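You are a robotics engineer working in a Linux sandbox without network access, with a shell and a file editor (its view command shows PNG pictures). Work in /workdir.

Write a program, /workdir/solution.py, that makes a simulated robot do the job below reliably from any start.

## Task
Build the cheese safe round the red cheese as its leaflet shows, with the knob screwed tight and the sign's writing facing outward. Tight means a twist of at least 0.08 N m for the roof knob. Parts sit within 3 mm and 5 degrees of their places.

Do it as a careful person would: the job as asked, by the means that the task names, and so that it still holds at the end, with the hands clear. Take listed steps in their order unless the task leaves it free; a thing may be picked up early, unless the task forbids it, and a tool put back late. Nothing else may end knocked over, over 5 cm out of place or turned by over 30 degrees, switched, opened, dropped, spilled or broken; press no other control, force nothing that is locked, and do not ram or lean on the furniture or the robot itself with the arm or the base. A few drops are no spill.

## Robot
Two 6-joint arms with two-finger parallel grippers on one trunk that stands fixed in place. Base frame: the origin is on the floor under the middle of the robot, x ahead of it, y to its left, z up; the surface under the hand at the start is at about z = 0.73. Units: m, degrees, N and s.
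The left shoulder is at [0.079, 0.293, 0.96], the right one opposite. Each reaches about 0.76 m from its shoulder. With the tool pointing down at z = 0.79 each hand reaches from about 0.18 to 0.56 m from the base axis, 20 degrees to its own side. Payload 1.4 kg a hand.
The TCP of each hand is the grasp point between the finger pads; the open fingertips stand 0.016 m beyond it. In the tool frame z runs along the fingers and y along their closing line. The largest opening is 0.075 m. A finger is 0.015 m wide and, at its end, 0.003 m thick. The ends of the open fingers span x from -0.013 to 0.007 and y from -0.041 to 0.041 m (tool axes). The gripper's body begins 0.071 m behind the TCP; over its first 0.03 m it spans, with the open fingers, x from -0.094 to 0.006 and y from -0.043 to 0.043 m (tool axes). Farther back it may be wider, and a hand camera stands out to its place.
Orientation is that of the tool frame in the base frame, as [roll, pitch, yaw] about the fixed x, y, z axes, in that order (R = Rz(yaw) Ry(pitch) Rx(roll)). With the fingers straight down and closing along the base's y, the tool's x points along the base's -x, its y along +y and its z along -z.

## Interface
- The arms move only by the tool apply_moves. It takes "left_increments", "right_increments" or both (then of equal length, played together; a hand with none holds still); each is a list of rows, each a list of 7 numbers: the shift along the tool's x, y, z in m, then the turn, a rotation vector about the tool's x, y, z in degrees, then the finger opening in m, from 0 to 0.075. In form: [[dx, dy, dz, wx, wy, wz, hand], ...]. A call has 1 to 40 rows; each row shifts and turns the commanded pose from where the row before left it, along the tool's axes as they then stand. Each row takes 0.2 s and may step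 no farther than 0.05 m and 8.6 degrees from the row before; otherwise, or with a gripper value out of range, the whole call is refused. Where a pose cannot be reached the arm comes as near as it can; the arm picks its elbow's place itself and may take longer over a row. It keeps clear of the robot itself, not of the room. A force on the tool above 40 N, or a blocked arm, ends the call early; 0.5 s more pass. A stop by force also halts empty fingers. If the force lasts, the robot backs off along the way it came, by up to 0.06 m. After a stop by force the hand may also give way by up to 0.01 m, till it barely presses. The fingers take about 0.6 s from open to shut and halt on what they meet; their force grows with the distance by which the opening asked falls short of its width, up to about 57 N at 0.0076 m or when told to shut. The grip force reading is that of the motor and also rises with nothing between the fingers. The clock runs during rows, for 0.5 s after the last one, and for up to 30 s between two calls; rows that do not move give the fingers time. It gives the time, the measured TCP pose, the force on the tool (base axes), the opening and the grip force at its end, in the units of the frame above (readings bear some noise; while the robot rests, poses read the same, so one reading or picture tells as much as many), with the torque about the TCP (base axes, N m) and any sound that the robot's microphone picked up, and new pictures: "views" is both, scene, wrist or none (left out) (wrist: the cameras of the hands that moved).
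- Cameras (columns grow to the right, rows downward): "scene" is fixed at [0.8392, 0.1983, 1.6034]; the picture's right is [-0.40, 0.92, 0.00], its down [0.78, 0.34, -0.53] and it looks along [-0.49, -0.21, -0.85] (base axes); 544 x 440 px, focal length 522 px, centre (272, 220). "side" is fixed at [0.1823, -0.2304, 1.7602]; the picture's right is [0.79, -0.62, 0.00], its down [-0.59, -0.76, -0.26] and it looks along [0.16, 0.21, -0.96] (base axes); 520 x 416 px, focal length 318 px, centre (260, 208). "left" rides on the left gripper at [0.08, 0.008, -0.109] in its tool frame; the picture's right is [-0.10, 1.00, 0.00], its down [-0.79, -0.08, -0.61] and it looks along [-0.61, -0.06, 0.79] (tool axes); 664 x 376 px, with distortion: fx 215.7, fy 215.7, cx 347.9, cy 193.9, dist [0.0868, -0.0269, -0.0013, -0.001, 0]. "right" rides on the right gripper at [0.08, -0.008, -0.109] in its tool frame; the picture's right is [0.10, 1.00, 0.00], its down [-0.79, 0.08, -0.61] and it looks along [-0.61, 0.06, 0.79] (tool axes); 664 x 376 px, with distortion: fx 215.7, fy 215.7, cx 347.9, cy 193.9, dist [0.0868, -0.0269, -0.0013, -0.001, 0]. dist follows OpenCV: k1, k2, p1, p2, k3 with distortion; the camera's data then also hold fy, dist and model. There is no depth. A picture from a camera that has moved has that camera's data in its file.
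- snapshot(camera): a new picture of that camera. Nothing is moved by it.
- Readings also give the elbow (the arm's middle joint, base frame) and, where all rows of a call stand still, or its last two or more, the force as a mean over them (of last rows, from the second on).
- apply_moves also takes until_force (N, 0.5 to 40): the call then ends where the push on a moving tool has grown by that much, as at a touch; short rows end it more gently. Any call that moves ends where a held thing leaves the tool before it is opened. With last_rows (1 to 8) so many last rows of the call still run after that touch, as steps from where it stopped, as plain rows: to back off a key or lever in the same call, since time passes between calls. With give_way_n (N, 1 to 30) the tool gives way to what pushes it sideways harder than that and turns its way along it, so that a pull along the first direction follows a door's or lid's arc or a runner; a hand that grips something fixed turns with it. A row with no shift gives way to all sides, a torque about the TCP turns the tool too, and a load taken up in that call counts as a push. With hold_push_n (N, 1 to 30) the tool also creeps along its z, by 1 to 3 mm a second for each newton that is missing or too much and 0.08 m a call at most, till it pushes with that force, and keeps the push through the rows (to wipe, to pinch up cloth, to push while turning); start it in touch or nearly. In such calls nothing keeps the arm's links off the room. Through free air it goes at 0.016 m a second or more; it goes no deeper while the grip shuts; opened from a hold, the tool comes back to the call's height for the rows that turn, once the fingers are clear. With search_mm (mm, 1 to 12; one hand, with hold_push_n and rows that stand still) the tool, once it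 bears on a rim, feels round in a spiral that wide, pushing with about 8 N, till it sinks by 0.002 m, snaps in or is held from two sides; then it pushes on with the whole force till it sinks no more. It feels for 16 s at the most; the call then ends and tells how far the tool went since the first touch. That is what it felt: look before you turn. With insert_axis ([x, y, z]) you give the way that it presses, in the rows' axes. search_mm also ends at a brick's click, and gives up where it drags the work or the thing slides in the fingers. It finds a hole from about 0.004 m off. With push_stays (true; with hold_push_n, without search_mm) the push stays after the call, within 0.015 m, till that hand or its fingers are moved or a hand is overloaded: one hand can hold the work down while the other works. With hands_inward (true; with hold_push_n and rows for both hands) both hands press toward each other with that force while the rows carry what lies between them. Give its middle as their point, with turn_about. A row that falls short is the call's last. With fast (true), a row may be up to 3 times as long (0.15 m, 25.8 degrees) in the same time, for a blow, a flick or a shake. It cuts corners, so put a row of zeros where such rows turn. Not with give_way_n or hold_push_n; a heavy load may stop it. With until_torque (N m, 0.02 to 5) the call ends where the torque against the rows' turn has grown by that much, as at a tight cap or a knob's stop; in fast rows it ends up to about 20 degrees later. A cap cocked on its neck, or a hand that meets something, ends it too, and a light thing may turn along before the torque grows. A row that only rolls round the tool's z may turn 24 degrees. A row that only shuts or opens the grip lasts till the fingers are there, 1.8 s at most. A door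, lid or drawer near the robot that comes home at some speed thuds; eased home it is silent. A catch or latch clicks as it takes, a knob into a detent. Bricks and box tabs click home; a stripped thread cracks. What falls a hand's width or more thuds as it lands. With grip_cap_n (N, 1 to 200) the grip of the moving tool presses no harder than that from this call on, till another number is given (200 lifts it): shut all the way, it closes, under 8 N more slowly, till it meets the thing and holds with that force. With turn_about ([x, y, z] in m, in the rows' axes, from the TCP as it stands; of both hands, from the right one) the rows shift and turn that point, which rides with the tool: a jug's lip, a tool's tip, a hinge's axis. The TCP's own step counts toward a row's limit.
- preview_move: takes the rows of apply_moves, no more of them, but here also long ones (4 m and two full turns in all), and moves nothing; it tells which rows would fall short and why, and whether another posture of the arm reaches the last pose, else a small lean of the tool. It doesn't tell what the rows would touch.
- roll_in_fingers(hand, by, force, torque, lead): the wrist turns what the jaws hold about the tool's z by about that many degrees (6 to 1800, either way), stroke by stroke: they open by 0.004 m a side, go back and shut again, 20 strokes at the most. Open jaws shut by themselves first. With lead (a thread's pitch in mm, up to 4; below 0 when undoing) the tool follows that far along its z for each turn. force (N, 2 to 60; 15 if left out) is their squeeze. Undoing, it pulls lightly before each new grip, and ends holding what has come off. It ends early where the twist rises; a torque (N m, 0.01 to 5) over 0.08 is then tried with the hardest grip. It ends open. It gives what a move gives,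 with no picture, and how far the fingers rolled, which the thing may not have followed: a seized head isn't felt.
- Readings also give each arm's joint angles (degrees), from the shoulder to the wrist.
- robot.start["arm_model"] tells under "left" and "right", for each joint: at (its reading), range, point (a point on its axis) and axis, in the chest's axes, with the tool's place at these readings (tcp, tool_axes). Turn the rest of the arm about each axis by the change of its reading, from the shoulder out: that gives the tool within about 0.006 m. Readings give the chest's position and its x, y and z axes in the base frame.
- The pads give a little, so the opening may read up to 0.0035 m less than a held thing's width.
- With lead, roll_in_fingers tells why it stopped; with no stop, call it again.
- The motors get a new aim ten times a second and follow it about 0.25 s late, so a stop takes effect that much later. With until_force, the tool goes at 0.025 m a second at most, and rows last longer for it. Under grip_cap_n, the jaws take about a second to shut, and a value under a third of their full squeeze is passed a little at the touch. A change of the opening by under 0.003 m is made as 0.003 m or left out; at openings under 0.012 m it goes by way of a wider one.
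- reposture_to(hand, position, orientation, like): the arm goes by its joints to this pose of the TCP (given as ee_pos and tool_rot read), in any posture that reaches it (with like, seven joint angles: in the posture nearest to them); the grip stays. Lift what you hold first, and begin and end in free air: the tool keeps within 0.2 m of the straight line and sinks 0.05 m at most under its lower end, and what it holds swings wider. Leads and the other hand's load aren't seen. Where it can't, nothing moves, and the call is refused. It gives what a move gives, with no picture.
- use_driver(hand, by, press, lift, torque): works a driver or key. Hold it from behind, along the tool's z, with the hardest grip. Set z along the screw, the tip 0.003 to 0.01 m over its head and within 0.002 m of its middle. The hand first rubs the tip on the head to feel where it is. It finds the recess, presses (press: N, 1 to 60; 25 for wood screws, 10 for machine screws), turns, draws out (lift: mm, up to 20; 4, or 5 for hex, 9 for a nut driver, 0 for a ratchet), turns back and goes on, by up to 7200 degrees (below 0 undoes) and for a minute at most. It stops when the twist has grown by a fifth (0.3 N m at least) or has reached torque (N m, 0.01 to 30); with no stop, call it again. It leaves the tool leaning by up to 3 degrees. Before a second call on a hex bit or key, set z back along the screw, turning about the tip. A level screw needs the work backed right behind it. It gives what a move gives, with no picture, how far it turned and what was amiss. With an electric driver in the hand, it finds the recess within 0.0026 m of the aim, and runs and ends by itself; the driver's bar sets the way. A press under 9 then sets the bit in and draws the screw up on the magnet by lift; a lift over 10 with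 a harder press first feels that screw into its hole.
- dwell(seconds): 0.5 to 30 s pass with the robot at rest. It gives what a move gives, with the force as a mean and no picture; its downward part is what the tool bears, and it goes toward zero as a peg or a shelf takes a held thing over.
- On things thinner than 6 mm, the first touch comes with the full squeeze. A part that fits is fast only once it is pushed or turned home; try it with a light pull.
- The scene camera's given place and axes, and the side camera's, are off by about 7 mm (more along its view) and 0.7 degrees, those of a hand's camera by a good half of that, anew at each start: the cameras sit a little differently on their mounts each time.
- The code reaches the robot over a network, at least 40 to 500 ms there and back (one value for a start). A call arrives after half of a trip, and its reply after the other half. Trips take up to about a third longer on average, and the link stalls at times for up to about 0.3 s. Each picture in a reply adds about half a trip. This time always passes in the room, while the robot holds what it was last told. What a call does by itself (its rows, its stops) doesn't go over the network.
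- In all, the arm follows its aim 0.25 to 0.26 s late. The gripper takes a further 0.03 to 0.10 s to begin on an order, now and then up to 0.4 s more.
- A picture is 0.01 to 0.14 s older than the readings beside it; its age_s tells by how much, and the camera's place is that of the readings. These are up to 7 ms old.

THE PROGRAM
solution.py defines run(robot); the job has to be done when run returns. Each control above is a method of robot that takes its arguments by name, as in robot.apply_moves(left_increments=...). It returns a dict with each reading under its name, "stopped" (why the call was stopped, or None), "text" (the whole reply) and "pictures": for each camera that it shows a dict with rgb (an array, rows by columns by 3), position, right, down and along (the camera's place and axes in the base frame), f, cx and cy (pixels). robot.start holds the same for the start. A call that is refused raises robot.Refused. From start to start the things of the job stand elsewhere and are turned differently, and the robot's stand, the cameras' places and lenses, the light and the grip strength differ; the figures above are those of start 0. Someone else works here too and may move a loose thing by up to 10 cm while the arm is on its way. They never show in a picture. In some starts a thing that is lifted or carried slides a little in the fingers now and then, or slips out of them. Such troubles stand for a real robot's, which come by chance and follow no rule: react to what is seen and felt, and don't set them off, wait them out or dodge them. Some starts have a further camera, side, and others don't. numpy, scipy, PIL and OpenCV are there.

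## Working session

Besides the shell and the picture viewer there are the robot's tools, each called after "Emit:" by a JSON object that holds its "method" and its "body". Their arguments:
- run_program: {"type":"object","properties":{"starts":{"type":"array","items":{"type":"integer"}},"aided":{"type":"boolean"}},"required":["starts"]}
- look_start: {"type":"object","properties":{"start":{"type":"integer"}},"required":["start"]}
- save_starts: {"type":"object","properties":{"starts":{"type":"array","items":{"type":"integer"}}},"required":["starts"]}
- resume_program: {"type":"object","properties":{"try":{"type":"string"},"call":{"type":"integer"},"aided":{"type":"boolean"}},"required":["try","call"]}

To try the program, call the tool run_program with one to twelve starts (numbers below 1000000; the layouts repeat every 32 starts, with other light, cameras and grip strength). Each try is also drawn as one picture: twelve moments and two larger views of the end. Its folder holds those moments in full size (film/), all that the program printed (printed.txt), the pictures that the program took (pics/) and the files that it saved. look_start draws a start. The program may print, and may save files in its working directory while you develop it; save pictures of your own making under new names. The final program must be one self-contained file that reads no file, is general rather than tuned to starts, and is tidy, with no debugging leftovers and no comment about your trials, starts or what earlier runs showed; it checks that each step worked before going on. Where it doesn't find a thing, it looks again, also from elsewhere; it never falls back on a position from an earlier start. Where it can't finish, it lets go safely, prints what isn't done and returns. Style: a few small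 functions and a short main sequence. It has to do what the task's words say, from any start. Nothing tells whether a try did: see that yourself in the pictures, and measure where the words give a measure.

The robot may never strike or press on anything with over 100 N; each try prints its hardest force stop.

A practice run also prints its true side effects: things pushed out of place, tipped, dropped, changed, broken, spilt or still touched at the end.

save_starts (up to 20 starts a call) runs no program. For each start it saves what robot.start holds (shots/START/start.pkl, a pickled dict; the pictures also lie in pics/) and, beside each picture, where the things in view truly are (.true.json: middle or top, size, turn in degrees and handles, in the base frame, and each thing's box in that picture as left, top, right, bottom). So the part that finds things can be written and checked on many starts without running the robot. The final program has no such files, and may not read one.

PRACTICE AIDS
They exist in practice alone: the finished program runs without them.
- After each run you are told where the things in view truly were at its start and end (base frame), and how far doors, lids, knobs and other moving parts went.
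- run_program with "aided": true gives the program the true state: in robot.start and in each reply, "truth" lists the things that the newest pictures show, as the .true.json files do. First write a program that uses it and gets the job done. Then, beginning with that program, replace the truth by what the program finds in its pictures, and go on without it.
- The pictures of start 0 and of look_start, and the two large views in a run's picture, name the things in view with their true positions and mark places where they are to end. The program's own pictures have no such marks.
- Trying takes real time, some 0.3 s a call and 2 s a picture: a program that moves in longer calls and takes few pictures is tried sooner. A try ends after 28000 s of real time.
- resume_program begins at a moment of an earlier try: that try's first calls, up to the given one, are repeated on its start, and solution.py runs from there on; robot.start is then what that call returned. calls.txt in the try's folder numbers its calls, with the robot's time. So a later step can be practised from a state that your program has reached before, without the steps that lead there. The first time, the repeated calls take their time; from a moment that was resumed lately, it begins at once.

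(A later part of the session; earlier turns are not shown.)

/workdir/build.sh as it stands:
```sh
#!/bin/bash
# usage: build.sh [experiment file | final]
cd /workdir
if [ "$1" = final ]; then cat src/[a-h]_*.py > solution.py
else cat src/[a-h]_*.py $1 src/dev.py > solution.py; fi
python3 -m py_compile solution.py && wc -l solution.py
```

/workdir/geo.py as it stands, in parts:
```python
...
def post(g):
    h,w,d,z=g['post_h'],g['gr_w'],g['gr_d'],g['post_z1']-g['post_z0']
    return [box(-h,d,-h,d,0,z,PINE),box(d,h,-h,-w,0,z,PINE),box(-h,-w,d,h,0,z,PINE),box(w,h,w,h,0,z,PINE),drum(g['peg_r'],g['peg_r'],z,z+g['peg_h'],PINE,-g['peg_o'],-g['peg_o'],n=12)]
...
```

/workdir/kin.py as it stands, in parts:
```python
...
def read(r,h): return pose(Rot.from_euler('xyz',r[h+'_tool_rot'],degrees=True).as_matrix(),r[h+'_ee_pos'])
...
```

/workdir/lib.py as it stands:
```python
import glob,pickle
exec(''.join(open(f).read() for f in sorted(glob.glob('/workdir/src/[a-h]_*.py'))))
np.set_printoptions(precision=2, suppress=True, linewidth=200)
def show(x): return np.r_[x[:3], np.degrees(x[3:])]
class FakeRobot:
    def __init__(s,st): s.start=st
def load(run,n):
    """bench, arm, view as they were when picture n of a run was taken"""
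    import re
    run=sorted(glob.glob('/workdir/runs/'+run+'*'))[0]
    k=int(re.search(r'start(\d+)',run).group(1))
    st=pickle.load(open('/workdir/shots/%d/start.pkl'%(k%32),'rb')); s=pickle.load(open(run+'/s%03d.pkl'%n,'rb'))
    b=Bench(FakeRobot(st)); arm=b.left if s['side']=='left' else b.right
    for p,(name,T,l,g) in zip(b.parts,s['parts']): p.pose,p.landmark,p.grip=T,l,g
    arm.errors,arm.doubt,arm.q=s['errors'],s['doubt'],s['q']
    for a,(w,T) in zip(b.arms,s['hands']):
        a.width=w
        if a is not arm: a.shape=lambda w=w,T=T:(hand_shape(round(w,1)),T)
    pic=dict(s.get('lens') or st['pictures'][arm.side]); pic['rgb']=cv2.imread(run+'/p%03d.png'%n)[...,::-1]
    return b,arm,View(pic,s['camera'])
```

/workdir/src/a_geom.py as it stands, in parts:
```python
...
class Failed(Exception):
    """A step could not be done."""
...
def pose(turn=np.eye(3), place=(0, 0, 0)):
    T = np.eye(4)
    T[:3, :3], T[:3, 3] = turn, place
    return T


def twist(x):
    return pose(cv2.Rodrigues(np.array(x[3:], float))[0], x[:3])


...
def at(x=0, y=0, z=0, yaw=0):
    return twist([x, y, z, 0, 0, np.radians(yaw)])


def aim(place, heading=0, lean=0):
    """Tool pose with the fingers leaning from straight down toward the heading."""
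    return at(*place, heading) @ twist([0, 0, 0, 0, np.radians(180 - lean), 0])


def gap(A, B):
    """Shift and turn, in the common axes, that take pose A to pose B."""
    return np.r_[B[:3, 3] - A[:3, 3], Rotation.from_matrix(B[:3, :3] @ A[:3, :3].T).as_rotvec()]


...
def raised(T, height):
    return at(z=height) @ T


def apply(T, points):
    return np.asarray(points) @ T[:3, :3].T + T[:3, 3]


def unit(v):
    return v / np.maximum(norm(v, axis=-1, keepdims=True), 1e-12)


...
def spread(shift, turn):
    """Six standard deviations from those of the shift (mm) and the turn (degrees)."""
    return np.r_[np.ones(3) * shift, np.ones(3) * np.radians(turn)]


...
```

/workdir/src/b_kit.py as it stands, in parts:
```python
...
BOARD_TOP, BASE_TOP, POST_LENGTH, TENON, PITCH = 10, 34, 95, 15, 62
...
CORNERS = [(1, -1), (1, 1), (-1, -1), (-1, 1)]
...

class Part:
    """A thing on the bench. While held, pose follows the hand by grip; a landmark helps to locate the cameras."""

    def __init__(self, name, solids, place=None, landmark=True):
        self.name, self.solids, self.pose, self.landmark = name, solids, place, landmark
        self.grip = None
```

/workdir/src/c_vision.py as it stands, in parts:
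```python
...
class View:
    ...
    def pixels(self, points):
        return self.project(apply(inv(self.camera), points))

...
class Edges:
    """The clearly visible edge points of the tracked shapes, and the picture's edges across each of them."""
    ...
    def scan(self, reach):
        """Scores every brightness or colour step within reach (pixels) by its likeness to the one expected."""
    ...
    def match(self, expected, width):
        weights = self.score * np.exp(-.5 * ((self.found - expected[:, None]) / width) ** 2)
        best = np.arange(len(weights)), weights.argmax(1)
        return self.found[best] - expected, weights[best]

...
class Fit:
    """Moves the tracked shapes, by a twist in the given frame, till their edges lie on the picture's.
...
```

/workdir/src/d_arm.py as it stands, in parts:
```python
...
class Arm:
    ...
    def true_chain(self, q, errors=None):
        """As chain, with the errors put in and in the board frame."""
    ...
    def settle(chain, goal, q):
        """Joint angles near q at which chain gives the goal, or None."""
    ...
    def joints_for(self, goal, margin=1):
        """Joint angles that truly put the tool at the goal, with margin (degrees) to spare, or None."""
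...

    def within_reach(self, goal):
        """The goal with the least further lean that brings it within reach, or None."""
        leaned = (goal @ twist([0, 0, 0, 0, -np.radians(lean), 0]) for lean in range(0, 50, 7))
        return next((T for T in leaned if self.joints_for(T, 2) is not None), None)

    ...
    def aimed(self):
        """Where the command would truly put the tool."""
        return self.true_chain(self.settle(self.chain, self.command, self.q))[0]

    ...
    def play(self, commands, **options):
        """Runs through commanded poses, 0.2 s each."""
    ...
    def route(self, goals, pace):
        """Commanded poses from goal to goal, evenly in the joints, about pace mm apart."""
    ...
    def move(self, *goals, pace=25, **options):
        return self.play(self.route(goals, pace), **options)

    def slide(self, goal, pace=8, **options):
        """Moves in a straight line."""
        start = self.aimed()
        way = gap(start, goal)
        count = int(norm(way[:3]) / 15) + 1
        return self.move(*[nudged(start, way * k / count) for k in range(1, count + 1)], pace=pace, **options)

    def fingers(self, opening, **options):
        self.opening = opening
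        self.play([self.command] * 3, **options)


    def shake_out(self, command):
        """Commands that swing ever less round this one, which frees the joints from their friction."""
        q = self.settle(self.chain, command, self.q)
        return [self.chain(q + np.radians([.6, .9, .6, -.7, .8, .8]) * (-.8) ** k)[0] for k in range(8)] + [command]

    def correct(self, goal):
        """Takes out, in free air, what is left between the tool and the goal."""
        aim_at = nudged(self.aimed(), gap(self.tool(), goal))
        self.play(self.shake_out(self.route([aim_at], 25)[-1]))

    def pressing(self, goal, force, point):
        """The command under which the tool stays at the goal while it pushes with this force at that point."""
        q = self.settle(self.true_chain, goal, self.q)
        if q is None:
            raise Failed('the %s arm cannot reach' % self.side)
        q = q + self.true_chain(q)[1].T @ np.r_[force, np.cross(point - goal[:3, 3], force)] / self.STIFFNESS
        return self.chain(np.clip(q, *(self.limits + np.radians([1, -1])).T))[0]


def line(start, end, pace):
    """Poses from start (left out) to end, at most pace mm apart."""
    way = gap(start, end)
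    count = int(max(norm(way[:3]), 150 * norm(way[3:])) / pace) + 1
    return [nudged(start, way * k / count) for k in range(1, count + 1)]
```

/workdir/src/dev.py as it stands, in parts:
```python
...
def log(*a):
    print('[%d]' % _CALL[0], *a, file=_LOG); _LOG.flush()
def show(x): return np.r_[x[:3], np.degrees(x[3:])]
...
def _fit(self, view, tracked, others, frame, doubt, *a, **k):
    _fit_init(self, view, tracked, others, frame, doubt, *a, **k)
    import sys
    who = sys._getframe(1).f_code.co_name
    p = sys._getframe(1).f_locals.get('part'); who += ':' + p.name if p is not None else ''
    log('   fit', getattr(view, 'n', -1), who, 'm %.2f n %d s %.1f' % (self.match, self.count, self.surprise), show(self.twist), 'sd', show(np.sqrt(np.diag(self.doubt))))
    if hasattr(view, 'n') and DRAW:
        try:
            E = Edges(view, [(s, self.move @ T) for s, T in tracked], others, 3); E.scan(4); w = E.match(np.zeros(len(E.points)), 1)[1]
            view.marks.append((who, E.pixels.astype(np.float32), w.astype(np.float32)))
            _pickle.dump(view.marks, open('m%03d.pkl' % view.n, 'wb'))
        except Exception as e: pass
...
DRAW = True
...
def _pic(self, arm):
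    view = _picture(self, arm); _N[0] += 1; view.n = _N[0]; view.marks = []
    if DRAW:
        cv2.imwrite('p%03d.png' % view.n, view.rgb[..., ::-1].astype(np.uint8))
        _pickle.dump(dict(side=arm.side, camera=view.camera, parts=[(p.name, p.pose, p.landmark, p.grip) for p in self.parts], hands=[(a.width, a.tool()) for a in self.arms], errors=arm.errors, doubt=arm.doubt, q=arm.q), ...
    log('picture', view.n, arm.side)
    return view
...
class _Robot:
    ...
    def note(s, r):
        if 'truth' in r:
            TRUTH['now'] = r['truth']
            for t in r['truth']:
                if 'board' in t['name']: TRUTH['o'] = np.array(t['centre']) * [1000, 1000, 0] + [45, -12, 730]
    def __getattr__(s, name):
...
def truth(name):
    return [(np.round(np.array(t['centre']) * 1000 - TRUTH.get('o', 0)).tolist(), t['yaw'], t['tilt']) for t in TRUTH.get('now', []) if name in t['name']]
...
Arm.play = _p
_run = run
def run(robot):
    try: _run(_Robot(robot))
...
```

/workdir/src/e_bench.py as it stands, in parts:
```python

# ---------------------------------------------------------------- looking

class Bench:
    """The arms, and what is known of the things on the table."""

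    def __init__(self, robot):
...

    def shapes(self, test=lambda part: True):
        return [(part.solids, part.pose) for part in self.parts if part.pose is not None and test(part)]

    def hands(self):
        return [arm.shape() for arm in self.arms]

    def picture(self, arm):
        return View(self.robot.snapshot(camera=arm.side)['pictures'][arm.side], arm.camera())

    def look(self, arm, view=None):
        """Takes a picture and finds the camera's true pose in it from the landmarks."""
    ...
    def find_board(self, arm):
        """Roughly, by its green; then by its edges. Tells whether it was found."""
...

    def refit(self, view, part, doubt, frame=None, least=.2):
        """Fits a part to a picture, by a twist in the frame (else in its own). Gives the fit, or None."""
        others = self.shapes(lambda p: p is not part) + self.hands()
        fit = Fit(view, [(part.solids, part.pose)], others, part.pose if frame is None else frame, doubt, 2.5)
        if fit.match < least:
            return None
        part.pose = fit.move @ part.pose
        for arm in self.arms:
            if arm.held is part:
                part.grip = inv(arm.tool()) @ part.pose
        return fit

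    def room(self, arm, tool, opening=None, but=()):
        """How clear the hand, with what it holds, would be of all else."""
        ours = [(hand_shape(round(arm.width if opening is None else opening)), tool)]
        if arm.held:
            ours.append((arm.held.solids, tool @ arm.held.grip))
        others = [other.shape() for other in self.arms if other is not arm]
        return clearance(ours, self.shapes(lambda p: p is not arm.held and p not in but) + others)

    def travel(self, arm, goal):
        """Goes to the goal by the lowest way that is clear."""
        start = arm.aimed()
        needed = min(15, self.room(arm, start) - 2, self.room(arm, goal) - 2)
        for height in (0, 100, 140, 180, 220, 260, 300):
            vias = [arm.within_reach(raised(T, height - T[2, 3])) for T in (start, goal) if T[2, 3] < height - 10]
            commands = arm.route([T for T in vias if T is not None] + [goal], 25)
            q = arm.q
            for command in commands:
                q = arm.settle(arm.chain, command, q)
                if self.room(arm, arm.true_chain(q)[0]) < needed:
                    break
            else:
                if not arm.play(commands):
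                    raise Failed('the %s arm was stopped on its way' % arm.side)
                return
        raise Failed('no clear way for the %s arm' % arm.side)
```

```bash
cd /workdir; export OMP_NUM_THREADS=1; python3 - <<'E'
s=open('src/b_kit.py').read()
i=s.index('class Part:')
s=s[:i]+'''class Part:
    """A thing on the bench. While held, pose follows the hand by grip; a landmark helps to locate the cameras."""

    def __init__(self, name, solids, place=None, landmark=True):
        self.name, self.solids, self.pose, self.landmark = name, solids, place, landmark
        self.grip = self.doubt = None
'''
open('src/b_kit.py','w').write(s)

s=open('src/d_arm.py').read()
s=s.replace('''    def within_reach(self, goal):''','''    def ease(self, goal):
        """The least margin of a joint, in degrees, with the tool at the goal; below 0 out of reach."""
        q = self.joints_for(goal, 0)
        return -1 if q is None else np.degrees(np.minimum(q - self.limits[:, 0], self.limits[:, 1] - q).min())

    def within_reach(self, goal):''')
s=s.replace('''        self.play([self.command] * 3, **options)


''','''        self.play([self.command] * 3, **options)

''')
s=s.replace("def pressing(self, goal, force, point):","def pressing(self, goal, force=(0, 0, 0), point=(0, 0, 0)):")
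open('src/d_arm.py','w').write(s)

s=open('src/e_bench.py').read()
i=s.index('\n    def refit(');j=s.index('    def room(')
s=s[:i]+'''    def refit(self, view, parts, doubt, least=.2):
        """Fits parts that move as one to a picture, by a twist in the first one's frame. Gives the fit, or None."""
        others = self.shapes(lambda p: p not in parts) + self.hands()
        fit = Fit(view, [(p.solids, p.pose) for p in parts], others, parts[0].pose, doubt, 2.5)
        if fit.match < least:
            return None
        for part in parts:
            part.pose = fit.move @ part.pose
        return fit

    def follow(self, view, arm):
        """Fits what the arm holds to a picture, also where it has slid in the fingers. Gives the match."""
        part, tool = arm.held, arm.tool()
        others = self.shapes(lambda p: p is not part) + self.hands()
        guesses = [(part.pose, part.doubt)] + [(raised(part.pose, -drop), SLID) for drop in (0, 6, 12, 18)]
        fits = [Fit(view, [(part.solids, T)], others, tool, doubt, 2.5) for T, doubt in guesses]
        k = np.argmax([fit.match - .04 * (k > 0) for k, fit in enumerate(fits)])
        if fits[k].match > .25:
            part.pose, part.doubt = fits[k].move @ guesses[k][0], fits[k].doubt + np.diag(GRIPPED ** 2) / 9
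            part.grip = inv(tool) @ part.pose
        return fits[k].match

    def watch(self, *arms):
        """Looks with these hands' cameras, and brings the poses of the safe and of what is held up to date."""
        for arm in arms:
            view = self.look(arm)
            self.refit(view, self.safe, spread([.7, .7, .1], [.05, .05, .3]))
            for holder in self.arms:
                if holder.held:
                    self.follow(view, holder)
        return view

'''+s[j:]
s=s.replace('''

    def shapes(self''','''
        self.safe = [self.base]

    def shapes(self''')
s=s.replace('''# ---------------------------------------------------------------- looking
''','''# ---------------------------------------------------------------- looking

GRIPPED, SLID = spread([1, .5, 1], [.5, .7, .7]), spread([3, .7, 3], [.7, 4, 1])

''')
open('src/e_bench.py','w').write(s)
E
cat > src/f_hands.py <<'E'


# ---------------------------------------------------------------- handling

DOWN = np.array([0, 0, -1.])
SPIRAL = [(0, 0)] * 2 + [(.55 * k ** .5 * np.cos(2.4 * k), .55 * k ** .5 * np.sin(2.4 * k)) for k in range(2, 26)]


def best_grip(bench, arm, part, grips, seats, opening, rise):
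    """Of the tool poses in the part's frame and of its seats, the pair that is easiest to reach and most clear."""
    def merit(T):
        ease = min(arm.ease(T), arm.ease(raised(T, rise)))
        room = bench.room(arm, T, opening, [part]) if ease > 2 else -1
        return min(ease, 16) + 2 * min(room, 10) if room > 1.5 else -99
    best, least = None, 0
    for rank, grip in enumerate(grips):
        here = merit(part.pose @ grip)
        for seat in seats if here > least else ():
            both = min(here, merit(seat @ grip)) - .1 * np.degrees(np.arccos(np.clip(-grip[2, 2], -1, 1)))
            if both > least:
                best, least = (grip, seat), both
    if best is None:
        raise Failed('no way to hold the ' + part.name)
    return best


def close_in(bench, arm, goal, within=1.2):
    """Brings the tool to the goal in free air, and checks it in a picture."""
    arm.slide(goal)
    arm.play(arm.shake_out(arm.command))
    bench.look(arm)
    if norm(gap(arm.tool(), goal)[:3]) > within:
        arm.correct(goal)


def pick(bench, arm, part, grip, width, opening, squeeze=200):
    """Grips the part, which is that wide, with the tool at this pose in its frame."""
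    arm.opening = opening
    bench.travel(arm, raised(part.pose @ grip, 40))
    bench.refit(bench.look(arm), [part], spread([1, 1, .3], .5))
    close_in(bench, arm, part.pose @ grip)
    arm.fingers(0, grip_cap_n=squeeze)
    if abs(arm.width - width) > 4:
        raise Failed('the fingers missed the ' + part.name)
    bench.look(arm)
    arm.held, part.landmark, part.doubt = part, False, GRIPPED
    part.grip = inv(arm.tool()) @ part.pose
    part.grip[1, 3] += -(inv(grip))[1, 3] * 0
    

def lift(bench, arm, height):
    arm.slide(raised(arm.aimed(), height), pace=6)
    bench.watch(arm)


def holding(arm, place, force=0):
    """The command that keeps the held part at this pose while it presses down with that force."""
    return arm.pressing(place @ inv(arm.held.grip), force * DOWN, place[:3, 3])


def enter(bench, arm, seat, depth, eyes):
    """Hops round with the held part till it sinks into the mouth of its seat (in the base's frame), depth above it."""
    part = arm.held
    bench.travel(arm, raised(bench.base.pose @ seat, depth + 14) @ inv(part.grip))
    arm.play(arm.shake_out(arm.command))
    for k, (x, y) in enumerate(SPIRAL):
        if k % 4 == 0:
            bench.watch(*eyes)
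        mouth = bench.base.pose @ at(x, y, depth) @ seat
        top, low, end = holding(arm, raised(mouth, 11)), holding(arm, raised(mouth, -3)), holding(arm, raised(mouth, -3), 2.5)
        arm.play(line(arm.command, top, 8) + arm.shake_out(top) + line(top, low, 3) + line(low, end, 4))
        log('hop', k, show(gap(mouth, part.pose)))
        if part.pose[2, 3] < mouth[2, 3] - 3:
            return
    raise Failed('the %s does not go in' % part.name)


def press_home(bench, arm, seat, force):
    """Slides the held part down to its seat and presses it home."""
    home = bench.base.pose @ seat
    way = [holding(arm, T, 2.5) for T in line(arm.held.pose, home, 5)]
    arm.play(line(arm.command, way[0], 5) + way[1:] + line(way[-1], holding(arm, home, force), 6))
    log('pressed', show(gap(home, arm.held.pose)))
    arm.play(line(arm.command, holding(arm, home, 1), 10))


def let_go(bench, arm, opening, rise=40):
    part, arm.held = arm.held, None
    arm.fingers(opening)
    arm.slide(raised(arm.tool(), rise))
    return part


def settled(bench, arm, part, seat):
    """Tells whether the part is seen at its seat; it then counts as a piece of the safe."""
    view = bench.look(arm)
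    bench.refit(view, bench.safe, spread([2, 2, .1], [.05, .05, 1]))
    home = bench.base.pose @ seat
    part.pose = home
    fit = bench.refit(view, [part], spread([1, 1, 3], 1.5), .3)
    log('settled', part.name, show(gap(home, part.pose)), truth(part.name))
    if fit and norm(fit.twist[:3]) < 2.5 and norm(fit.twist[3:]) < np.radians(3.5):
        part.landmark = True
        bench.safe.append(part)
        return True
    return False
E
cat > src/g_steps.py <<'E'


# ---------------------------------------------------------------- the steps

def survey(bench):
    for arm in bench.arms:
        arm.move(aim((-140, 30 + 170 * arm.sign, 230), -15 * arm.sign, 15))
        if not bench.find_board(arm):
            raise Failed('the board is not found')
    bench.right.move(aim((-200, -300, 230), 0, 15))
    bench.look(bench.right)


def draw_base(bench):
    """Draws the base toward the left arm, by a fingertip in a socket, till that arm reaches all round it."""
    arm, base = bench.left, bench.base
    shoulder = arm.true_chain(arm.q)[2][0, :2]
    way = base.pose[:3, :3] @ unit(np.array([-.64, .77, 0]))
    far = apply(base.pose, [PITCH, -PITCH, 0])
    length = next((s for s in range(0, 95, 5) if norm((far + s * way)[:2] - shoulder) < 590), 95)
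    log('drag', length)
    if length < 15:
        return
    arm.opening = 0
    hook = base.pose @ aim((-PITCH, PITCH, BASE_TOP - 6), -20, 12) @ at(z=-16)
    bench.travel(arm, raised(hook, 22))
    close_in(bench, arm, raised(hook, 18))
    arm.slide(hook, pace=4)
    pulls = []
    for s in range(0, length + 1, 5):
        T = at(*(s * way)) @ hook
        pulls.append(arm.pressing(T, 8 * way + 1.5 * DOWN, apply(T, [0, 0, 14])))
    arm.play(line(arm.command, pulls[0], 4) + pulls[1:])
    moved = gap(hook, arm.tool())
    log('moved', show(moved))
    shift = apply(arm.tool(), [0, 0, 14]) - apply(hook, [0, 0, 14]) - 3 * way
    arm.play(line(arm.command, arm.pressing(at(*shift[:2]) @ hook), 8))
    arm.slide(raised(arm.aimed(), 30))
    base.landmark = False
    for part in bench.safe:
        part.pose = at(*shift[:2]) @ part.pose
    bench.travel(arm, arm.within_reach(base.pose @ aim((0, 30, 150), -30, 15)))
    view = bench.look(arm)
    if not bench.refit(view, bench.safe, spread([5, 5, .1], [.05, .05, 4])):
        raise Failed('the base is lost')
    base.landmark = True
    log('base', show(gap(at(), base.pose)), truth('base'))


def stand_by(bench):
    bench.travel(bench.right, bench.right.within_reach(bench.base.pose @ aim((-60, -190, 140), 35, 35)))


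def fit_post(bench, k):
    arm, post, (a, b) = bench.left, bench.posts[k], CORNERS[k]
    seat = at(PITCH * a, PITCH * b, BASE_TOP, np.degrees(np.arctan2(b, a)) + 135)
    grips = [aim((0, 0, 74), heading, lean) for lean in range(10, 56, 5) for heading in (0, 90, 180, 270)]
    grip, _ = best_grip(bench, arm, post, grips, [bench.base.pose @ seat], 45, 35)
    log('grip', np.degrees(np.arccos(-grip[2, 2])), (post.pose @ grip)[:3, 2])
    pick(bench, arm, post, grip, 23, 45)
    lift(bench, arm, 35)
    enter(bench, arm, seat, TENON, bench.arms)
    press_home(bench, arm, seat, 10)
    let_go(bench, arm, 45)
    if not settled(bench, arm, post, seat):
        log('the post is not seated'); post.landmark = True; bench.safe.append(post)


def fit_screen(bench, k):
    arm, screen = bench.left, bench.screens[k]
    side = (0, -90, 90, 180)[k]
    seats = [at(yaw=side) @ at(PITCH, 0, BASE_TOP, yaw) for yaw in (0, 180)]
    grips = [aim((0, -s * shift, 88), 90 * s, lean) for lean in range(10, 61, 5) for s in (-1, 1) for shift in (0,)]
    grip, home = best_grip(bench, arm, screen, grips, [bench.base.pose @ seat for seat in seats], 24, 105)
    seat = inv(bench.base.pose) @ home
    log('grip', np.degrees(np.arccos(-grip[2, 2])), (screen.pose @ grip)[:3, 2], (home @ grip)[:3, 2])
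    pick(bench, arm, screen, grip, 6, 24)
    lift(bench, arm, 35)
    enter(bench, arm, seat, POST_LENGTH, bench.arms)
    press_home(bench, arm, seat, 6)
    let_go(bench, arm, 24)
    if not settled(bench, arm, screen, seat):
        log('the screen is not seated'); screen.landmark = True; bench.safe.append(screen)
E
cat > src/h_main.py <<'E'


STEPS = [('looking round', survey), ('drawing the base near', draw_base), ('standing by', stand_by),
         *[('post %d' % (k + 1), fit_post, k) for k in range(4)],
         *[('screen %d' % (k + 1), fit_screen, k) for k in range(4)]]


def run(robot):
    bench = Bench(robot)
    for name, step, *details in STEPS:
        step(bench, *details)
E
python3 - <<'E'
s=open('/workdir/src/dev.py').read()
s=s.replace("""    p = sys._getframe(1).f_locals.get('part'); who += ':' + p.name if p is not None else ''
""","""    fr = sys._getframe(1)
    if who == '<listcomp>': fr = sys._getframe(2); who = fr.f_code.co_name
    p = fr.f_locals.get('part') or (fr.f_locals.get('parts') or [None])[0]; who += ':' + p.name if p is not None else ''
    if who.startswith(('follow', 'find_part')): return
""")
s=s.replace("""        _pickle.dump(dict(side=arm.side,""","""        _pickle.dump(dict(lens=dict(f=view.f, dist=view.lens, cx=view.centre[0] + .4, cy=view.centre[1] + .4), side=arm.side,""")
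i=s.index('_run = run')
s=s[:i]+'''_follow = Bench.follow
def _fol(self, view, arm):
    part = arm.held; before = part.pose; m = _follow(self, view, arm)
    log('   follow', view.n, part.name, 'm %.2f' % m, show(gap(before, part.pose)), 'sd', show(np.sqrt(np.diag(part.doubt))) if np.ndim(part.doubt) == 2 else '', off(part))
    mark(self, view, part)
    return m
Bench.follow = _fol
def mark(self, view, part):
    if not DRAW: return
    try:
        E = Edges(view, [(part.solids, part.pose)], self.shapes(lambda p: p is not part) + self.hands(), 3); E.scan(4); w = E.match(np.zeros(len(E.points)), 1)[1]
        view.marks.append((part.name, E.pixels.astype(np.float32), w.astype(np.float32))); _pickle.dump(view.marks, open('m%03d.pkl' % view.n, 'wb'))
    except Exception: pass
def off(part):
    c = np.vstack([s.corners for s in part.solids]); c = apply(part.pose, (c.min(0) + c.max(0)) / 2)
    t = truth(part.name)
    if not t: return ''
    t = min(t, key=lambda t: norm(t[0] - c))
    return 'true-believed %s yaw %s tilt %s' % ((t[0] - c).round(1), t[1], t[2])
def _run(robot):
    first, last = OPT.get('first'), OPT.get('last')
    if OPT.get('resume'):
        bench, o, _CALL[0] = _pickle.load(open(OPT['resume'], 'rb')); TRUTH['o'] = o; TRUTH['fixed'] = True
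        bench.robot = robot
        for a in bench.arms: a.robot = robot
        for p in bench.parts: p.solids = globals()[{'board': 'BENCH'}.get(p.name, p.name.upper())]
    else: bench = Bench(robot)
    for name, step, *details in OPT.get('steps') or STEPS:
        if first and name != first: continue
        first = None
        log('=====', name, 'call', _CALL[0], 'real %.0f' % (_time.time() - _T0))
        bench.robot = bench.left.robot = bench.right.robot = None
        _pickle.dump((bench, TRUTH.get('o'), _CALL[0]), open('ck_%s.pkl' % name.replace(' ', '_'), 'wb'))
        bench.robot = bench.left.robot = bench.right.robot = robot
        if name == last: break
        step(bench, *details)
'''+s[i+len('_run = run\n'):]
s=s.replace("if 'board' in t['name']:","if 'board' in t['name'] and 'o' not in TRUTH:")
open('/workdir/src/dev.py','w').write(s)
E
cat > o.py <<'E'

OPT = dict()
E
./build.sh o.py; cat runs/014_start0/calls.txt | head -8
```

```text
1015 solution.py
1 1.4 s apply_moves
2 1.5 s snapshot
3 5.0 s apply_moves
4 5.0 s snapshot
5 9.1 s apply_moves
6 9.2 s snapshot
7 12.2 s apply_moves
8 12.2 s snapshot
```

Emit:
{"method": "run_program", "body": {"starts": [7,21], "aided": true}}

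```text
start 7: the program ran to its end; ended at 0 s after 0 calls; force stops 0; side effects: none; picture: runs/015_start7/film.png
truly, at the start (base frame, m): corner post middle [0.605, 0.285, 0.802], turned -90.0 degrees; corner post middle [0.605, 0.227, 0.802], turned 0.0 degrees; corner post middle [0.605, 0.169, 0.802], turned -90.0 degrees; corner post middle [0.605, 0.111, 0.802], turned -180.0 degrees; fly screen middle [0.365, 0.23, 0.79], turned -90.0 degrees; fly screen middle [0.411, 0.23, 0.79], turned -90.0 degrees; fly screen middle [0.457, 0.23, 0.79], turned -90.0 degrees; fly screen middle [0.503, 0.23, 0.79], turned -90.0 degrees; cheese dish middle [0.39, -0.175, 0.75], turned -90.0 degrees; waxed cheese truckle middle [0.366, -0.322, 0.761], turned 6.0 degrees; cheese safe roof middle [0.565, -0.24, 0.763], turned -90.0 degrees; slate sign middle [0.36, 0.095, 0.765], turned -90.0 degrees; roof knob middle [0.329, -0.098, 0.755], turned 20.0 degrees; green work board middle [0.49, -0.01, 0.745], turned -90.0 degrees; cheese safe base middle [0.525, -0.022, 0.754], turned -90.0 degrees
truly, at the end (base frame, m): corner post middle [0.605, 0.285, 0.802], turned -90.0 degrees; corner post middle [0.605, 0.227, 0.802], turned 0.0 degrees; corner post middle [0.605, 0.169, 0.802], turned -90.0 degrees; corner post middle [0.605, 0.111, 0.802], turned -180.0 degrees; fly screen middle [0.365, 0.23, 0.79], turned -90.0 degrees; fly screen middle [0.411, 0.23, 0.79], turned -90.0 degrees; fly screen middle [0.457, 0.23, 0.79], turned -90.0 degrees; fly screen middle [0.503, 0.23, 0.79], turned -90.0 degrees; cheese dish middle [0.39, -0.175, 0.75], turned -90.0 degrees; waxed cheese truckle middle [0.366, -0.322, 0.761], turned 6.0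 degrees; cheese safe roof middle [0.565, -0.24, 0.763], turned -90.0 degrees; slate sign middle [0.36, 0.095, 0.765], turned -90.0 degrees; roof knob middle [0.329, -0.098, 0.755], turned 20.0 degrees; green work board middle [0.49, -0.01, 0.745], turned -90.0 degrees; cheese safe base middle [0.525, -0.022, 0.754], turned -90.0 degrees
Traceback (most recent call last):
  File "solution.py", line 1011, in run
    try: _run(_Robot(robot))
         ~~~~^^^^^^^^^^^^^^^
  File "solution.py", line 1006, in _run
    _pickle.dump((bench, TRUTH.get('o'), _CALL[0]), open('ck_%s.pkl' % name.replace(' ', '_'), 'wb'))
    ~~~~~~~~~~~~^^^^^^^^^^^^^^^^^^^^^^^^^^^^^^^^^^^^^^^^^^^^^^^^^^^^^^^^^^^^^^^^^^^^^^^^^^^^^^^^^^^^^
_pickle.PicklingError: Can't pickle <class '<run_path>.Bench'>: import of module '<run_path>' failed

start 21: the program ran to its end; ended at 0 s after 0 calls; force stops 0; side effects: none; picture: runs/015_start21/film.png
truly, at the start (base frame, m): corner post middle [0.555, 0.335, 0.802], turned -90.0 degrees; corner post middle [0.555, 0.277, 0.802], turned 0.0 degrees; corner post middle [0.555, 0.219, 0.802], turned -90.0 degrees; corner post middle [0.555, 0.161, 0.802], turned -180.0 degrees; fly screen middle [0.315, 0.28, 0.79], turned -90.0 degrees; fly screen middle [0.361, 0.28, 0.79], turned -90.0 degrees; fly screen middle [0.407, 0.28, 0.79], turned -90.0 degrees; fly screen middle [0.453, 0.28, 0.79], turned -90.0 degrees; cheese dish middle [0.34, -0.125, 0.75], turned -90.0 degrees; waxed cheese truckle middle [0.351, -0.331, 0.751], turned -100.0 degrees; cheese safe roof middle [0.515, -0.19, 0.763], turned -90.0 degrees; slate sign middle [0.31, 0.145, 0.765], turned -90.0 degrees; roof knob middle [0.318, -0.024, 0.755],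 turned -90.0 degrees; cheese safe base middle [0.475, 0.028, 0.754], turned -90.0 degrees; green work board middle [0.44, 0.04, 0.745], turned -90.0 degrees
truly, at the end (base frame, m): corner post middle [0.555, 0.335, 0.802], turned -90.0 degrees; corner post middle [0.555, 0.277, 0.802], turned 0.0 degrees; corner post middle [0.555, 0.219, 0.802], turned -90.0 degrees; corner post middle [0.555, 0.161, 0.802], turned -180.0 degrees; fly screen middle [0.315, 0.28, 0.79], turned -90.0 degrees; fly screen middle [0.361, 0.28, 0.79], turned -90.0 degrees; fly screen middle [0.407, 0.28, 0.79], turned -90.0 degrees; fly screen middle [0.453, 0.28, 0.79], turned -90.0 degrees; cheese dish middle [0.34, -0.125, 0.75], turned -90.0 degrees; waxed cheese truckle middle [0.351, -0.331, 0.751], turned -100.0 degrees; cheese safe roof middle [0.515, -0.19, 0.763], turned -90.0 degrees; slate sign middle [0.31, 0.145, 0.765], turned -90.0 degrees; roof knob middle [0.318, -0.024, 0.755], turned -90.0 degrees; cheese safe base middle [0.475, 0.028, 0.754], turned -90.0 degrees; green work board middle [0.44, 0.04, 0.745], turned -90.0 degrees
Traceback (most recent call last):
  File "solution.py", line 1011, in run
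    try: _run(_Robot(robot))
         ~~~~^^^^^^^^^^^^^^^
  File "solution.py", line 1006, in _run
    _pickle.dump((bench, TRUTH.get('o'), _CALL[0]), open('ck_%s.pkl' % name.replace(' ', '_'), 'wb'))
    ~~~~~~~~~~~~^^^^^^^^^^^^^^^^^^^^^^^^^^^^^^^^^^^^^^^^^^^^^^^^^^^^^^^^^^^^^^^^^^^^^^^^^^^^^^^^^^^^^
_pickle.PicklingError: Can't pickle <class '<run_path>.Bench'>: import of module '<run_path>' failed
```

```bash
cd /workdir; export OMP_NUM_THREADS=1; python3 - <<'E'
s=open('/workdir/src/dev.py').read()
s=s.replace("def _run(robot):\n","""def _run(robot):
    import sys, types
    m = types.ModuleType('<run_path>'); m.__dict__.update(globals()); sys.modules['<run_path>'] = m
""")
open('/workdir/src/dev.py','w').write(s)
E
cat > dry.py <<'E'
# dry run: ideal robot, no pictures.  dry.py start [start ...]
import sys,json,time,traceback
from lib import *
import lib
G=lib.__dict__
V=[False]
def log(*a):
    if V[0] or str(a[0]).startswith(('grip','drag','park')): print('  ',*a)
G['log']=log; G['truth']=lambda n:''
class Fake:
    Refused=RuntimeError
    def __init__(s,k):
        s.start=pickle.load(open('shots/%d/start.pkl'%k,'rb')); s.state=dict(s.start); s.t=0; s.pics=0; s.shut={}
    def apply_moves(s,**o):
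        for arm in s.b.arms:
            rows=o.get(arm.side+'_increments')
            if not rows: continue
            assert len(rows)<=40
            for r in rows:
                assert norm(r[:3])<=.05 and norm(r[3:6])<=8.6 and 0<=r[6]<=.075,r
            s.t+=.2*len(rows)+.8
            T=arm.command; q=arm.settle(arm.chain,T,arm.q)
            if q is None: q=arm.joints_for(inv(arm.board@twist(arm.errors[:6]))@T,-10)
            d=arm.side+'_'
            w=rows[-1][6]
            if w==0:
                f=sys._getframe()
                while f and 'width' not in f.f_locals: f=f.f_back
                w=s.state[d+'grip_width'] if arm.held else f.f_locals['width']/1000 if f else 0
            s.state.update({d+'ee_pos':T[:3,3]/1000,d+'tool_rot':Rotation.from_matrix(T[:3,:3]).as_euler('xyz',degrees=True),d+'joint angles':np.degrees(np.insert(q,2,0)),d+'grip_width':w})
        return dict(s.state,stopped=None,text='')
class F: match=1; twist=np.zeros(6); move=np.eye(4); doubt=np.eye(6)*1e-4
class Vw: located=True
def look(b,arm,view=None): b.robot.pics+=1; return Vw()
Bench.look=look; Bench.refit=lambda *a,**k:F(); Bench.follow=lambda *a:1; Bench.find_board=lambda *a:True
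if 'dry_patch' in sys.modules or glob.glob('dry_patch.py'): exec(open('dry_patch.py').read())
for k in sys.argv[1:]:
    if k=='-v': V[0]=True; continue
    k=int(k); r=Fake(k); b=r.b=Bench(r)
    tr={}
    for f in glob.glob('shots/%d/pics/*.true.json'%k):
        d=json.load(open(f))
        for t in d['things']: tr[t['name']]=t
    o=np.array(tr['green work board']['centre'])*[1000,1000,0]+[45,-12,730]
    for a in b.arms: a.board=at(*o)
    r.truth={n:(np.array(t['centre'])*1000-o,t) for n,t in tr.items()}
    print('start',k,o); t0=time.time()
    for name,step,*d in STEPS:
        if V[0]: print('==',name)
        try: step(b,*d)
        except Failed as e: print('   FAILED',name,e); V[0] and traceback.print_exc(); break
    print('   sim %.0f s, %d pictures, cpu %.0f s'%(r.t,r.pics,time.time()-t0))
E
python3 dry.py 7 21 3 16 24 0 2>&1 | cut -c1-150
```

```text
start 7 [535. -22. 730.]
   drag 75
   grip 34.999999999999986 [ 0.57 -0.   -0.82]
   grip 34.999999999999986 [ 0.57 -0.   -0.82]
   grip 34.999999999999986 [ 0.57  0.   -0.82]
   FAILED post 3 no clear way for the left arm
   sim 106 s, 21 pictures, cpu 8 s
start 21 [485.  28. 730.]
   drag 5
   grip 50.0 [ 0.77 -0.   -0.64]
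   grip 34.999999999999986 [ 0.57 -0.   -0.82]
   grip 10.000000000000012 [ 0.17  0.   -0.98]
   grip 10.000000000000012 [ 0.17 -0.   -0.98]
   grip 50.0 [ 0.   -0.77 -0.64] [ 0.   -0.77 -0.64]
   FAILED screen 1 no clear way for the left arm
   sim 153 s, 33 pictures, cpu 12 s
start 3 [535. -72. 730.]
   drag 95
   grip 34.999999999999986 [ 0.57 -0.   -0.82]
   grip 29.999999999999993 [ 0.5   0.   -0.87]
   grip 34.999999999999986 [ 0.57  0.   -0.82]
   FAILED post 3 no clear way for the left arm
   sim 108 s, 21 pictures, cpu 8 s
start 16 [ 535. -122.  730.]
   drag 95
   FAILED drawing the base near the left arm cannot reach
   sim 8 s, 1 pictures, cpu 0 s
start 24 [ 435. -122.  730.]
   drag 65
   grip 34.999999999999986 [ 0.57 -0.   -0.82]
   grip 34.999999999999986 [ 0.57 -0.   -0.82]
   grip 29.999999999999993 [-0.   -0.5  -0.87]
   grip 10.000000000000012 [ 0.   -0.17 -0.98]
   grip 20.00000000000001 [ 0.   -0.34 -0.94] [ 0.   -0.34 -0.94]
   grip 25.000000000000004 [ 0.   -0.42 -0.91] [ 0.42 -0.   -0.91]
   grip 10.000000000000012 [ 0.   -0.17 -0.98] [ 0.17  0.   -0.98]
   grip 10.000000000000012 [ 0.   -0.17 -0.98] [-0.   -0.17 -0.98]
   sim 289 s, 59 pictures, cpu 12 s
start 0 [485. -22. 730.]
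   drag 35
   grip 34.999999999999986 [ 0.57 -0.   -0.82]
   grip 34.999999999999986 [ 0.57 -0.   -0.82]
   grip 10.000000000000012 [ 0.17  0.   -0.98]
   FAILED post 3 no clear way for the left arm
   sim 104 s, 21 pictures, cpu 7 s
```

```bash
cd /workdir; export OMP_NUM_THREADS=1; cat > dry_patch.py <<'E'
_tr=Bench.travel
def tr(self,arm,goal):
    try: _tr(self,arm,goal)
    except Failed:
        start=arm.aimed(); print('start',start[:3,3],self.room(arm,start),'goal',goal[:3,3],self.room(arm,goal))
        for height in (0, 100, 140, 180, 220, 260, 300):
            vias = [arm.within_reach(raised(T, height - T[2, 3])) for T in (start, goal) if T[2, 3] < height - 10]
            commands = arm.route([T for T in vias if T is not None] + [goal], 25); q=arm.q; o=[]
            for c in commands:
                q = arm.settle(arm.chain, c, q); o.append(int(self.room(arm, arm.true_chain(q)[0])))
            print(height,[None if v is None else round(np.degrees(np.arccos(-v[2,2]))) for v in vias],o)
        raise
Bench.travel=tr
E
python3 dry.py 7 21 0 2>&1 | grep -v grip | cut -c1-200
```

```text
start 7 [535. -22. 730.]
   drag 75
start [ 70.13 248.9  136.93] 20.182878996614562 goal [-162.37   41.04  136.95] 12.62554542031576
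0 [] [20, 20, 21, 21, 5, 12, 10, 10, 10, 9, 9, 11, 12]
100 [] [20, 20, 21, 21, 5, 12, 10, 10, 10, 9, 9, 11, 12]
140 [] [20, 20, 21, 21, 5, 12, 10, 10, 10, 9, 9, 11, 12]
180 [35, 35] [25, 25, 25, 25, 25, 22, 5, 18, 25, 25, 21, 25, 25, 16, 12, 8, 12]
220 [35, 35] [25, 25, 25, 25, 25, 25, 25, 25, 9, 20, 25, 25, 25, 25, 25, 23, 22, 16, 10, 8, 12]
260 [35, 35] [25, 25, 25, 25, 25, 25, 25, 25, 25, 25, 25, 25, 25, 25, 25, 25, 25, 25, 22, 15, 9, 7, 12]
300 [42, 35] [25, 25, 25, 25, 25, 25, 25, 25, 25, 25, 25, 25, 25, 25, 25, 25, 25, 25, 25, 25, 25, 25, 15, 10, 7, 7, 12]
   FAILED post 3 no clear way for the left arm
   sim 106 s, 21 pictures, cpu 8 s
start 21 [485.  28. 730.]
   drag 5
start [-32.02 252.09 135.94] 18.01028989749753 goal [ 61.95   0.05 230.92] 7.499999999999996
0 [] [23, 25, 25, 25, 25, 17, -4, -8, -6, -3, -1, 7]
100 [] [23, 25, 25, 25, 25, 17, -4, -8, -6, -3, -1, 7]
140 [] [23, 25, 25, 25, 25, 17, -4, -8, -6, -3, -1, 7]
180 [50] [25, 25, 25, 25, 25, 25, 25, 18, -1, -6, -2, -2, 2, 7]
220 [50] [25, 25, 25, 25, 25, 25, 25, 25, 25, 8, 0, 2, 4, 6, 7]
260 [None, 57] [25, 25, 25, 25, 25, 12, -7, -3, 1, 10, 19, 25, 17, 7]
300 [None, 64] [25, 25, 25, 25, 25, 16, 1, 9, 21, 25, 25, 25, 25, 25, 24, 7]
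   FAILED screen 1 no clear way for the left arm
   sim 153 s, 33 pictures, cpu 10 s
start 0 [485. -22. 730.]
   drag 35
start [ 70.07 249.05 136.93] 20.176786752362524 goal [-136.13   13.48  136.95] 10.45071691568537
0 [] [21, 21, 22, 13, 0, -2, 12, 12, 11, 11, 10, 10, 10]
100 [] [21, 21, 22, 13, 0, -2, 12, 12, 11, 11, 10, 10, 10]
140 [] [21, 21, 22, 13, 0, -2, 12, 12, 11, 11, 10, 10, 10]
180 [17, 10] [25, 25, 25, 25, 25, 13, -1, -1, 16, 25, 25, 25, 25, 17, 9, 10, 10]
220 [17, 10] [25, 25, 25, 25, 25, 25, 25, 18, 7, 4, 18, 25, 25, 25, 25, 25, 20, 12, 9, 8, 10]
260 [24, 10] [25, 25, 25, 25, 25, 25, 25, 25, 25, 25, 25, 25, 25, 25, 25, 25, 25, 25, 22, 13, 7, 9, 10]
300 [31, 24] [25, 25, 25, 25, 25, 25, 25, 25, 25, 25, 25, 25, 25, 25, 25, 25, 25, 25, 25, 25, 25, 25, 16, 10, 6, 7, 10]
   FAILED post 3 no clear way for the left arm
   sim 104 s, 21 pictures, cpu 10 s
```

```bash
cd /workdir; export OMP_NUM_THREADS=1; rm dry_patch.py; python3 - <<'E'
s=open('src/e_bench.py').read()
i=s.index('    def travel(')
s=s[:i]+'''    def travel(self, arm, goal):
        """Goes to the goal by the lowest way that is clear."""
        start = arm.aimed()
        wanted = min(15, self.room(arm, start) - 2, self.room(arm, goal) - 2)
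        best, most = None, min(wanted, 4)
        for height in (0, 100, 140, 180, 220, 260, 300):
            up, down = ([arm.within_reach(raised(T, z - T[2, 3])) for z in np.arange(height, T[2, 3] + 10, -30)]
                        for T in (start, goal))
            commands = arm.route([T for T in up[::-1] + down if T is not None] + [goal], 32)
            q, least = arm.q, wanted
            for command in commands:
                q = arm.settle(arm.chain, command, q)
                least = min(least, self.room(arm, arm.true_chain(q)[0]))
                if least < most:
                    break
            else:
                best, most = commands, least
                if least >= wanted:
                    break
        if best is None:
            raise Failed('no clear way for the %s arm' % arm.side)
        if not arm.play(best):
            raise Failed('the %s arm was stopped on its way' % arm.side)
'''
open('src/e_bench.py','w').write(s)
s=open('src/d_arm.py').read()
s=s.replace('''        """The goal with the least further lean that brings it within reach, or None."""
        leaned = (goal @ twist([0, 0, 0, 0, -np.radians(lean), 0]) for lean in range(0, 50, 7))
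        return next((T for T in leaned if self.joints_for(T, 2) is not None), None)''','''        """The goal, leaned further and drawn toward the shoulder as far as needed to reach it, or None."""
        inward = unit((apply(inv(self.board), self.pivots[0]) - goal[:3, 3]) * [1, 1, 0])
        eased = (at(*inward * 6 * k) @ goal @ twist([0, 0, 0, 0, -np.radians(3 * k), 0]) for k in range(15))
        return next((T for T in eased if self.joints_for(T, 2) is not None), None)''')
open('src/d_arm.py','w').write(s)
s=open('src/g_steps.py').read()
s=s.replace("range(0, 95, 5) if norm((far + s * way)[:2] - shoulder) < 590), 95)","range(0, 90, 5) if norm((far + s * way)[:2] - shoulder) < 575), 90)")
s=s.replace('''    hook = base.pose @ aim((-PITCH, PITCH, BASE_TOP - 6), -20, 12) @ at(z=-16)
''','''    hooks = [aim((-PITCH, PITCH, BASE_TOP - 6), heading, lean) @ at(z=-16) for lean in range(5, 40, 5) for heading in (-45, -20)]
    hook = base.pose @ best_grip(bench, arm, base, hooks, [at(*length * way) @ base.pose], 0, 25)[0]
''')
open('src/g_steps.py','w').write(s)
E
python3 dry.py 7 21 3 16 24 0 5 13 2>&1 | cut -c1-150 | sed 's/[0-9]\{8,\}//' | tr '\n' ' ' | sed 's/start/\nstart/g; s/  */ /g'
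```

```text
start 7 [535. -22. 730.] drag 90 grip 34. [ 0.57 -0. -0.82] grip 34. [ 0.57 -0. -0.82] grip 34. [ 0.57 0. -0.82] FAILED post 4 no way to hold the post sim 126 s, 24 pictures, cpu 8 s 
start 21 [485. 28. 730.] drag 20 grip 34. [ 0.57 -0. -0.82] grip 34. [ 0.57 -0. -0.82] grip 10. [ 0.17 0. -0.98] grip 10. [ 0.17 -0. -0.98] grip 29. [ 0. -0.5 -0.87] [ 0. -0.5 -0.87] grip 20. [ 0. -0.34 -0.94] [ 0.34 -0. -0.94] grip 10. [ 0. -0.17 -0.98] [ 0.17 0. -0.98] grip 10. [ 0. -0.17 -0.98] [-0. -0.17 -0.98] sim 288 s, 59 pictures, cpu 13 s 
start 3 [535. -72. 730.] drag 90 grip 34. [ 0.57 -0. -0.82] grip 34. [ 0.57 -0. -0.82] grip 34. [ 0.57 0. -0.82] FAILED post 4 no way to hold the post sim 127 s, 24 pictures, cpu 10 s 
start 16 [ 535. -122. 730.] drag 90 grip 40. [ 0.64 -0. -0.77] grip 34. [ 0.57 -0. -0.82] grip 34. [ 0.57 0. -0.82] FAILED post 4 no way to hold the post sim 131 s, 24 pictures, cpu 8 s 
start 24 [ 435. -122. 730.] drag 80 grip 34. [ 0.57 -0. -0.82] grip 34. [ 0.57 -0. -0.82] grip 29. [-0. -0.5 -0.87] grip 10. [ 0. -0.17 -0.98] grip 20. [ 0. -0.34 -0.94] [ 0. -0.34 -0.94] grip 25. [ 0. -0.42 -0.91] [ 0.42 -0. -0.91] grip 10. [ 0. -0.17 -0.98] [ 0.17 0. -0.98] grip 10. [ 0. -0.17 -0.98] [-0. -0.17 -0.98] sim 290 s, 59 pictures, cpu 14 s 
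start 0 [485. -22. 730.] drag 50 grip 34. [ 0.57 -0. -0.82] grip 34. [ 0.57 -0. -0.82] grip 34. [ 0.57 0. -0.82] grip 10. [ 0.17 -0. -0.98] grip 29. [ 0. -0.5 -0.87] [ 0. -0.5 -0.87] grip 20. [ 0. -0.34 -0.94] [ 0.34 -0. -0.94] grip 10. [ 0. -0.17 -0.98] [ 0.17 0. -0.98] grip 10. [ 0. -0.17 -0.98] [-0. -0.17 -0.98] sim 293 s, 59 pictures, cpu 14 s 
start 5 [535. 28. 730.] drag 65 grip 34. [ 0.57 -0. -0.82] grip 34. [ 0.57 -0. -0.82] grip 34. [ 0.57 0. -0.82] grip 20. [ 0.34 0. -0.94] grip 25. [ 0. -0.42 -0.91] [ 0. -0.42 -0.91] grip 15. [ 0. -0.26 -0.97] [ 0.26 -0. -0.97] grip 10. [ 0. -0.17 -0.98] [ 0.17 0. -0.98] grip 10. [ 0. -0.17 -0.98] [-0. -0.17 -0.98] sim 295 s, 59 pictures, cpu 16 s 
start 13 [485. -72. 730.] drag 80 grip 34. [ 0.57 -0. -0.82] grip 34. [ 0.57 -0. -0.82] grip 29. [-0. -0.5 -0.87] grip 25. [ 0. -0.42 -0.91] grip 25. [ 0. -0.42 -0.91] [ 0. -0.42 -0.91] grip 20. [ 0. -0.34 -0.94] [ 0.34 -0. -0.94] grip 10. [ 0. -0.17 -0.98] [ 0.17 0. -0.98] grip 10. [ 0. -0.17 -0.98] [-0. -0.17 -0.98] sim 287 s, 59 pictures, cpu 14 s 
```

```bash
cd /workdir; export OMP_NUM_THREADS=1; cat > dry_patch.py <<'E'
_bg=G['best_grip']
def bg(bench,arm,part,grips,seats,opening,rise):
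    try: return _bg(bench,arm,part,grips,seats,opening,rise)
    except Failed:
        for g in grips:
            o=[(round(arm.ease(T)),round(arm.ease(raised(T,rise))),round(bench.room(arm,T,opening,[part]))) for T in [part.pose@g]+[s@g for s in seats]]
            if min(o[0])>0: print((part.pose@g)[:3,2],o)
        raise
G['best_grip']=bg
E
python3 dry.py 7 2>&1 | cut -c1-150
```

```text
start 7 [535. -22. 730.]
   drag 90
   grip 34.999999999999986 [ 0.57 -0.   -0.82]
   grip 34.999999999999986 [ 0.57 -0.   -0.82]
   grip 34.999999999999986 [ 0.57  0.   -0.82]
[ 0.34  0.   -0.94] [(26, 18, 25), (55, 54, -2)]
[ 0.42  0.   -0.91] [(41, 35, 25), (50, 54, -3)]
[ 0.5   0.   -0.87] [(52, 47, 25), (45, 49, -3)]
[ 0.57 -0.   -0.82] [(61, 57, 19), (40, 44, -2)]
[ 0.64  0.   -0.77] [(69, 66, 10), (35, 39, -3)]
[ 0.71 -0.   -0.71] [(76, 73, 1), (31, 35, -3)]
   FAILED post 4 no way to hold the post
   sim 126 s, 24 pictures, cpu 9 s
```

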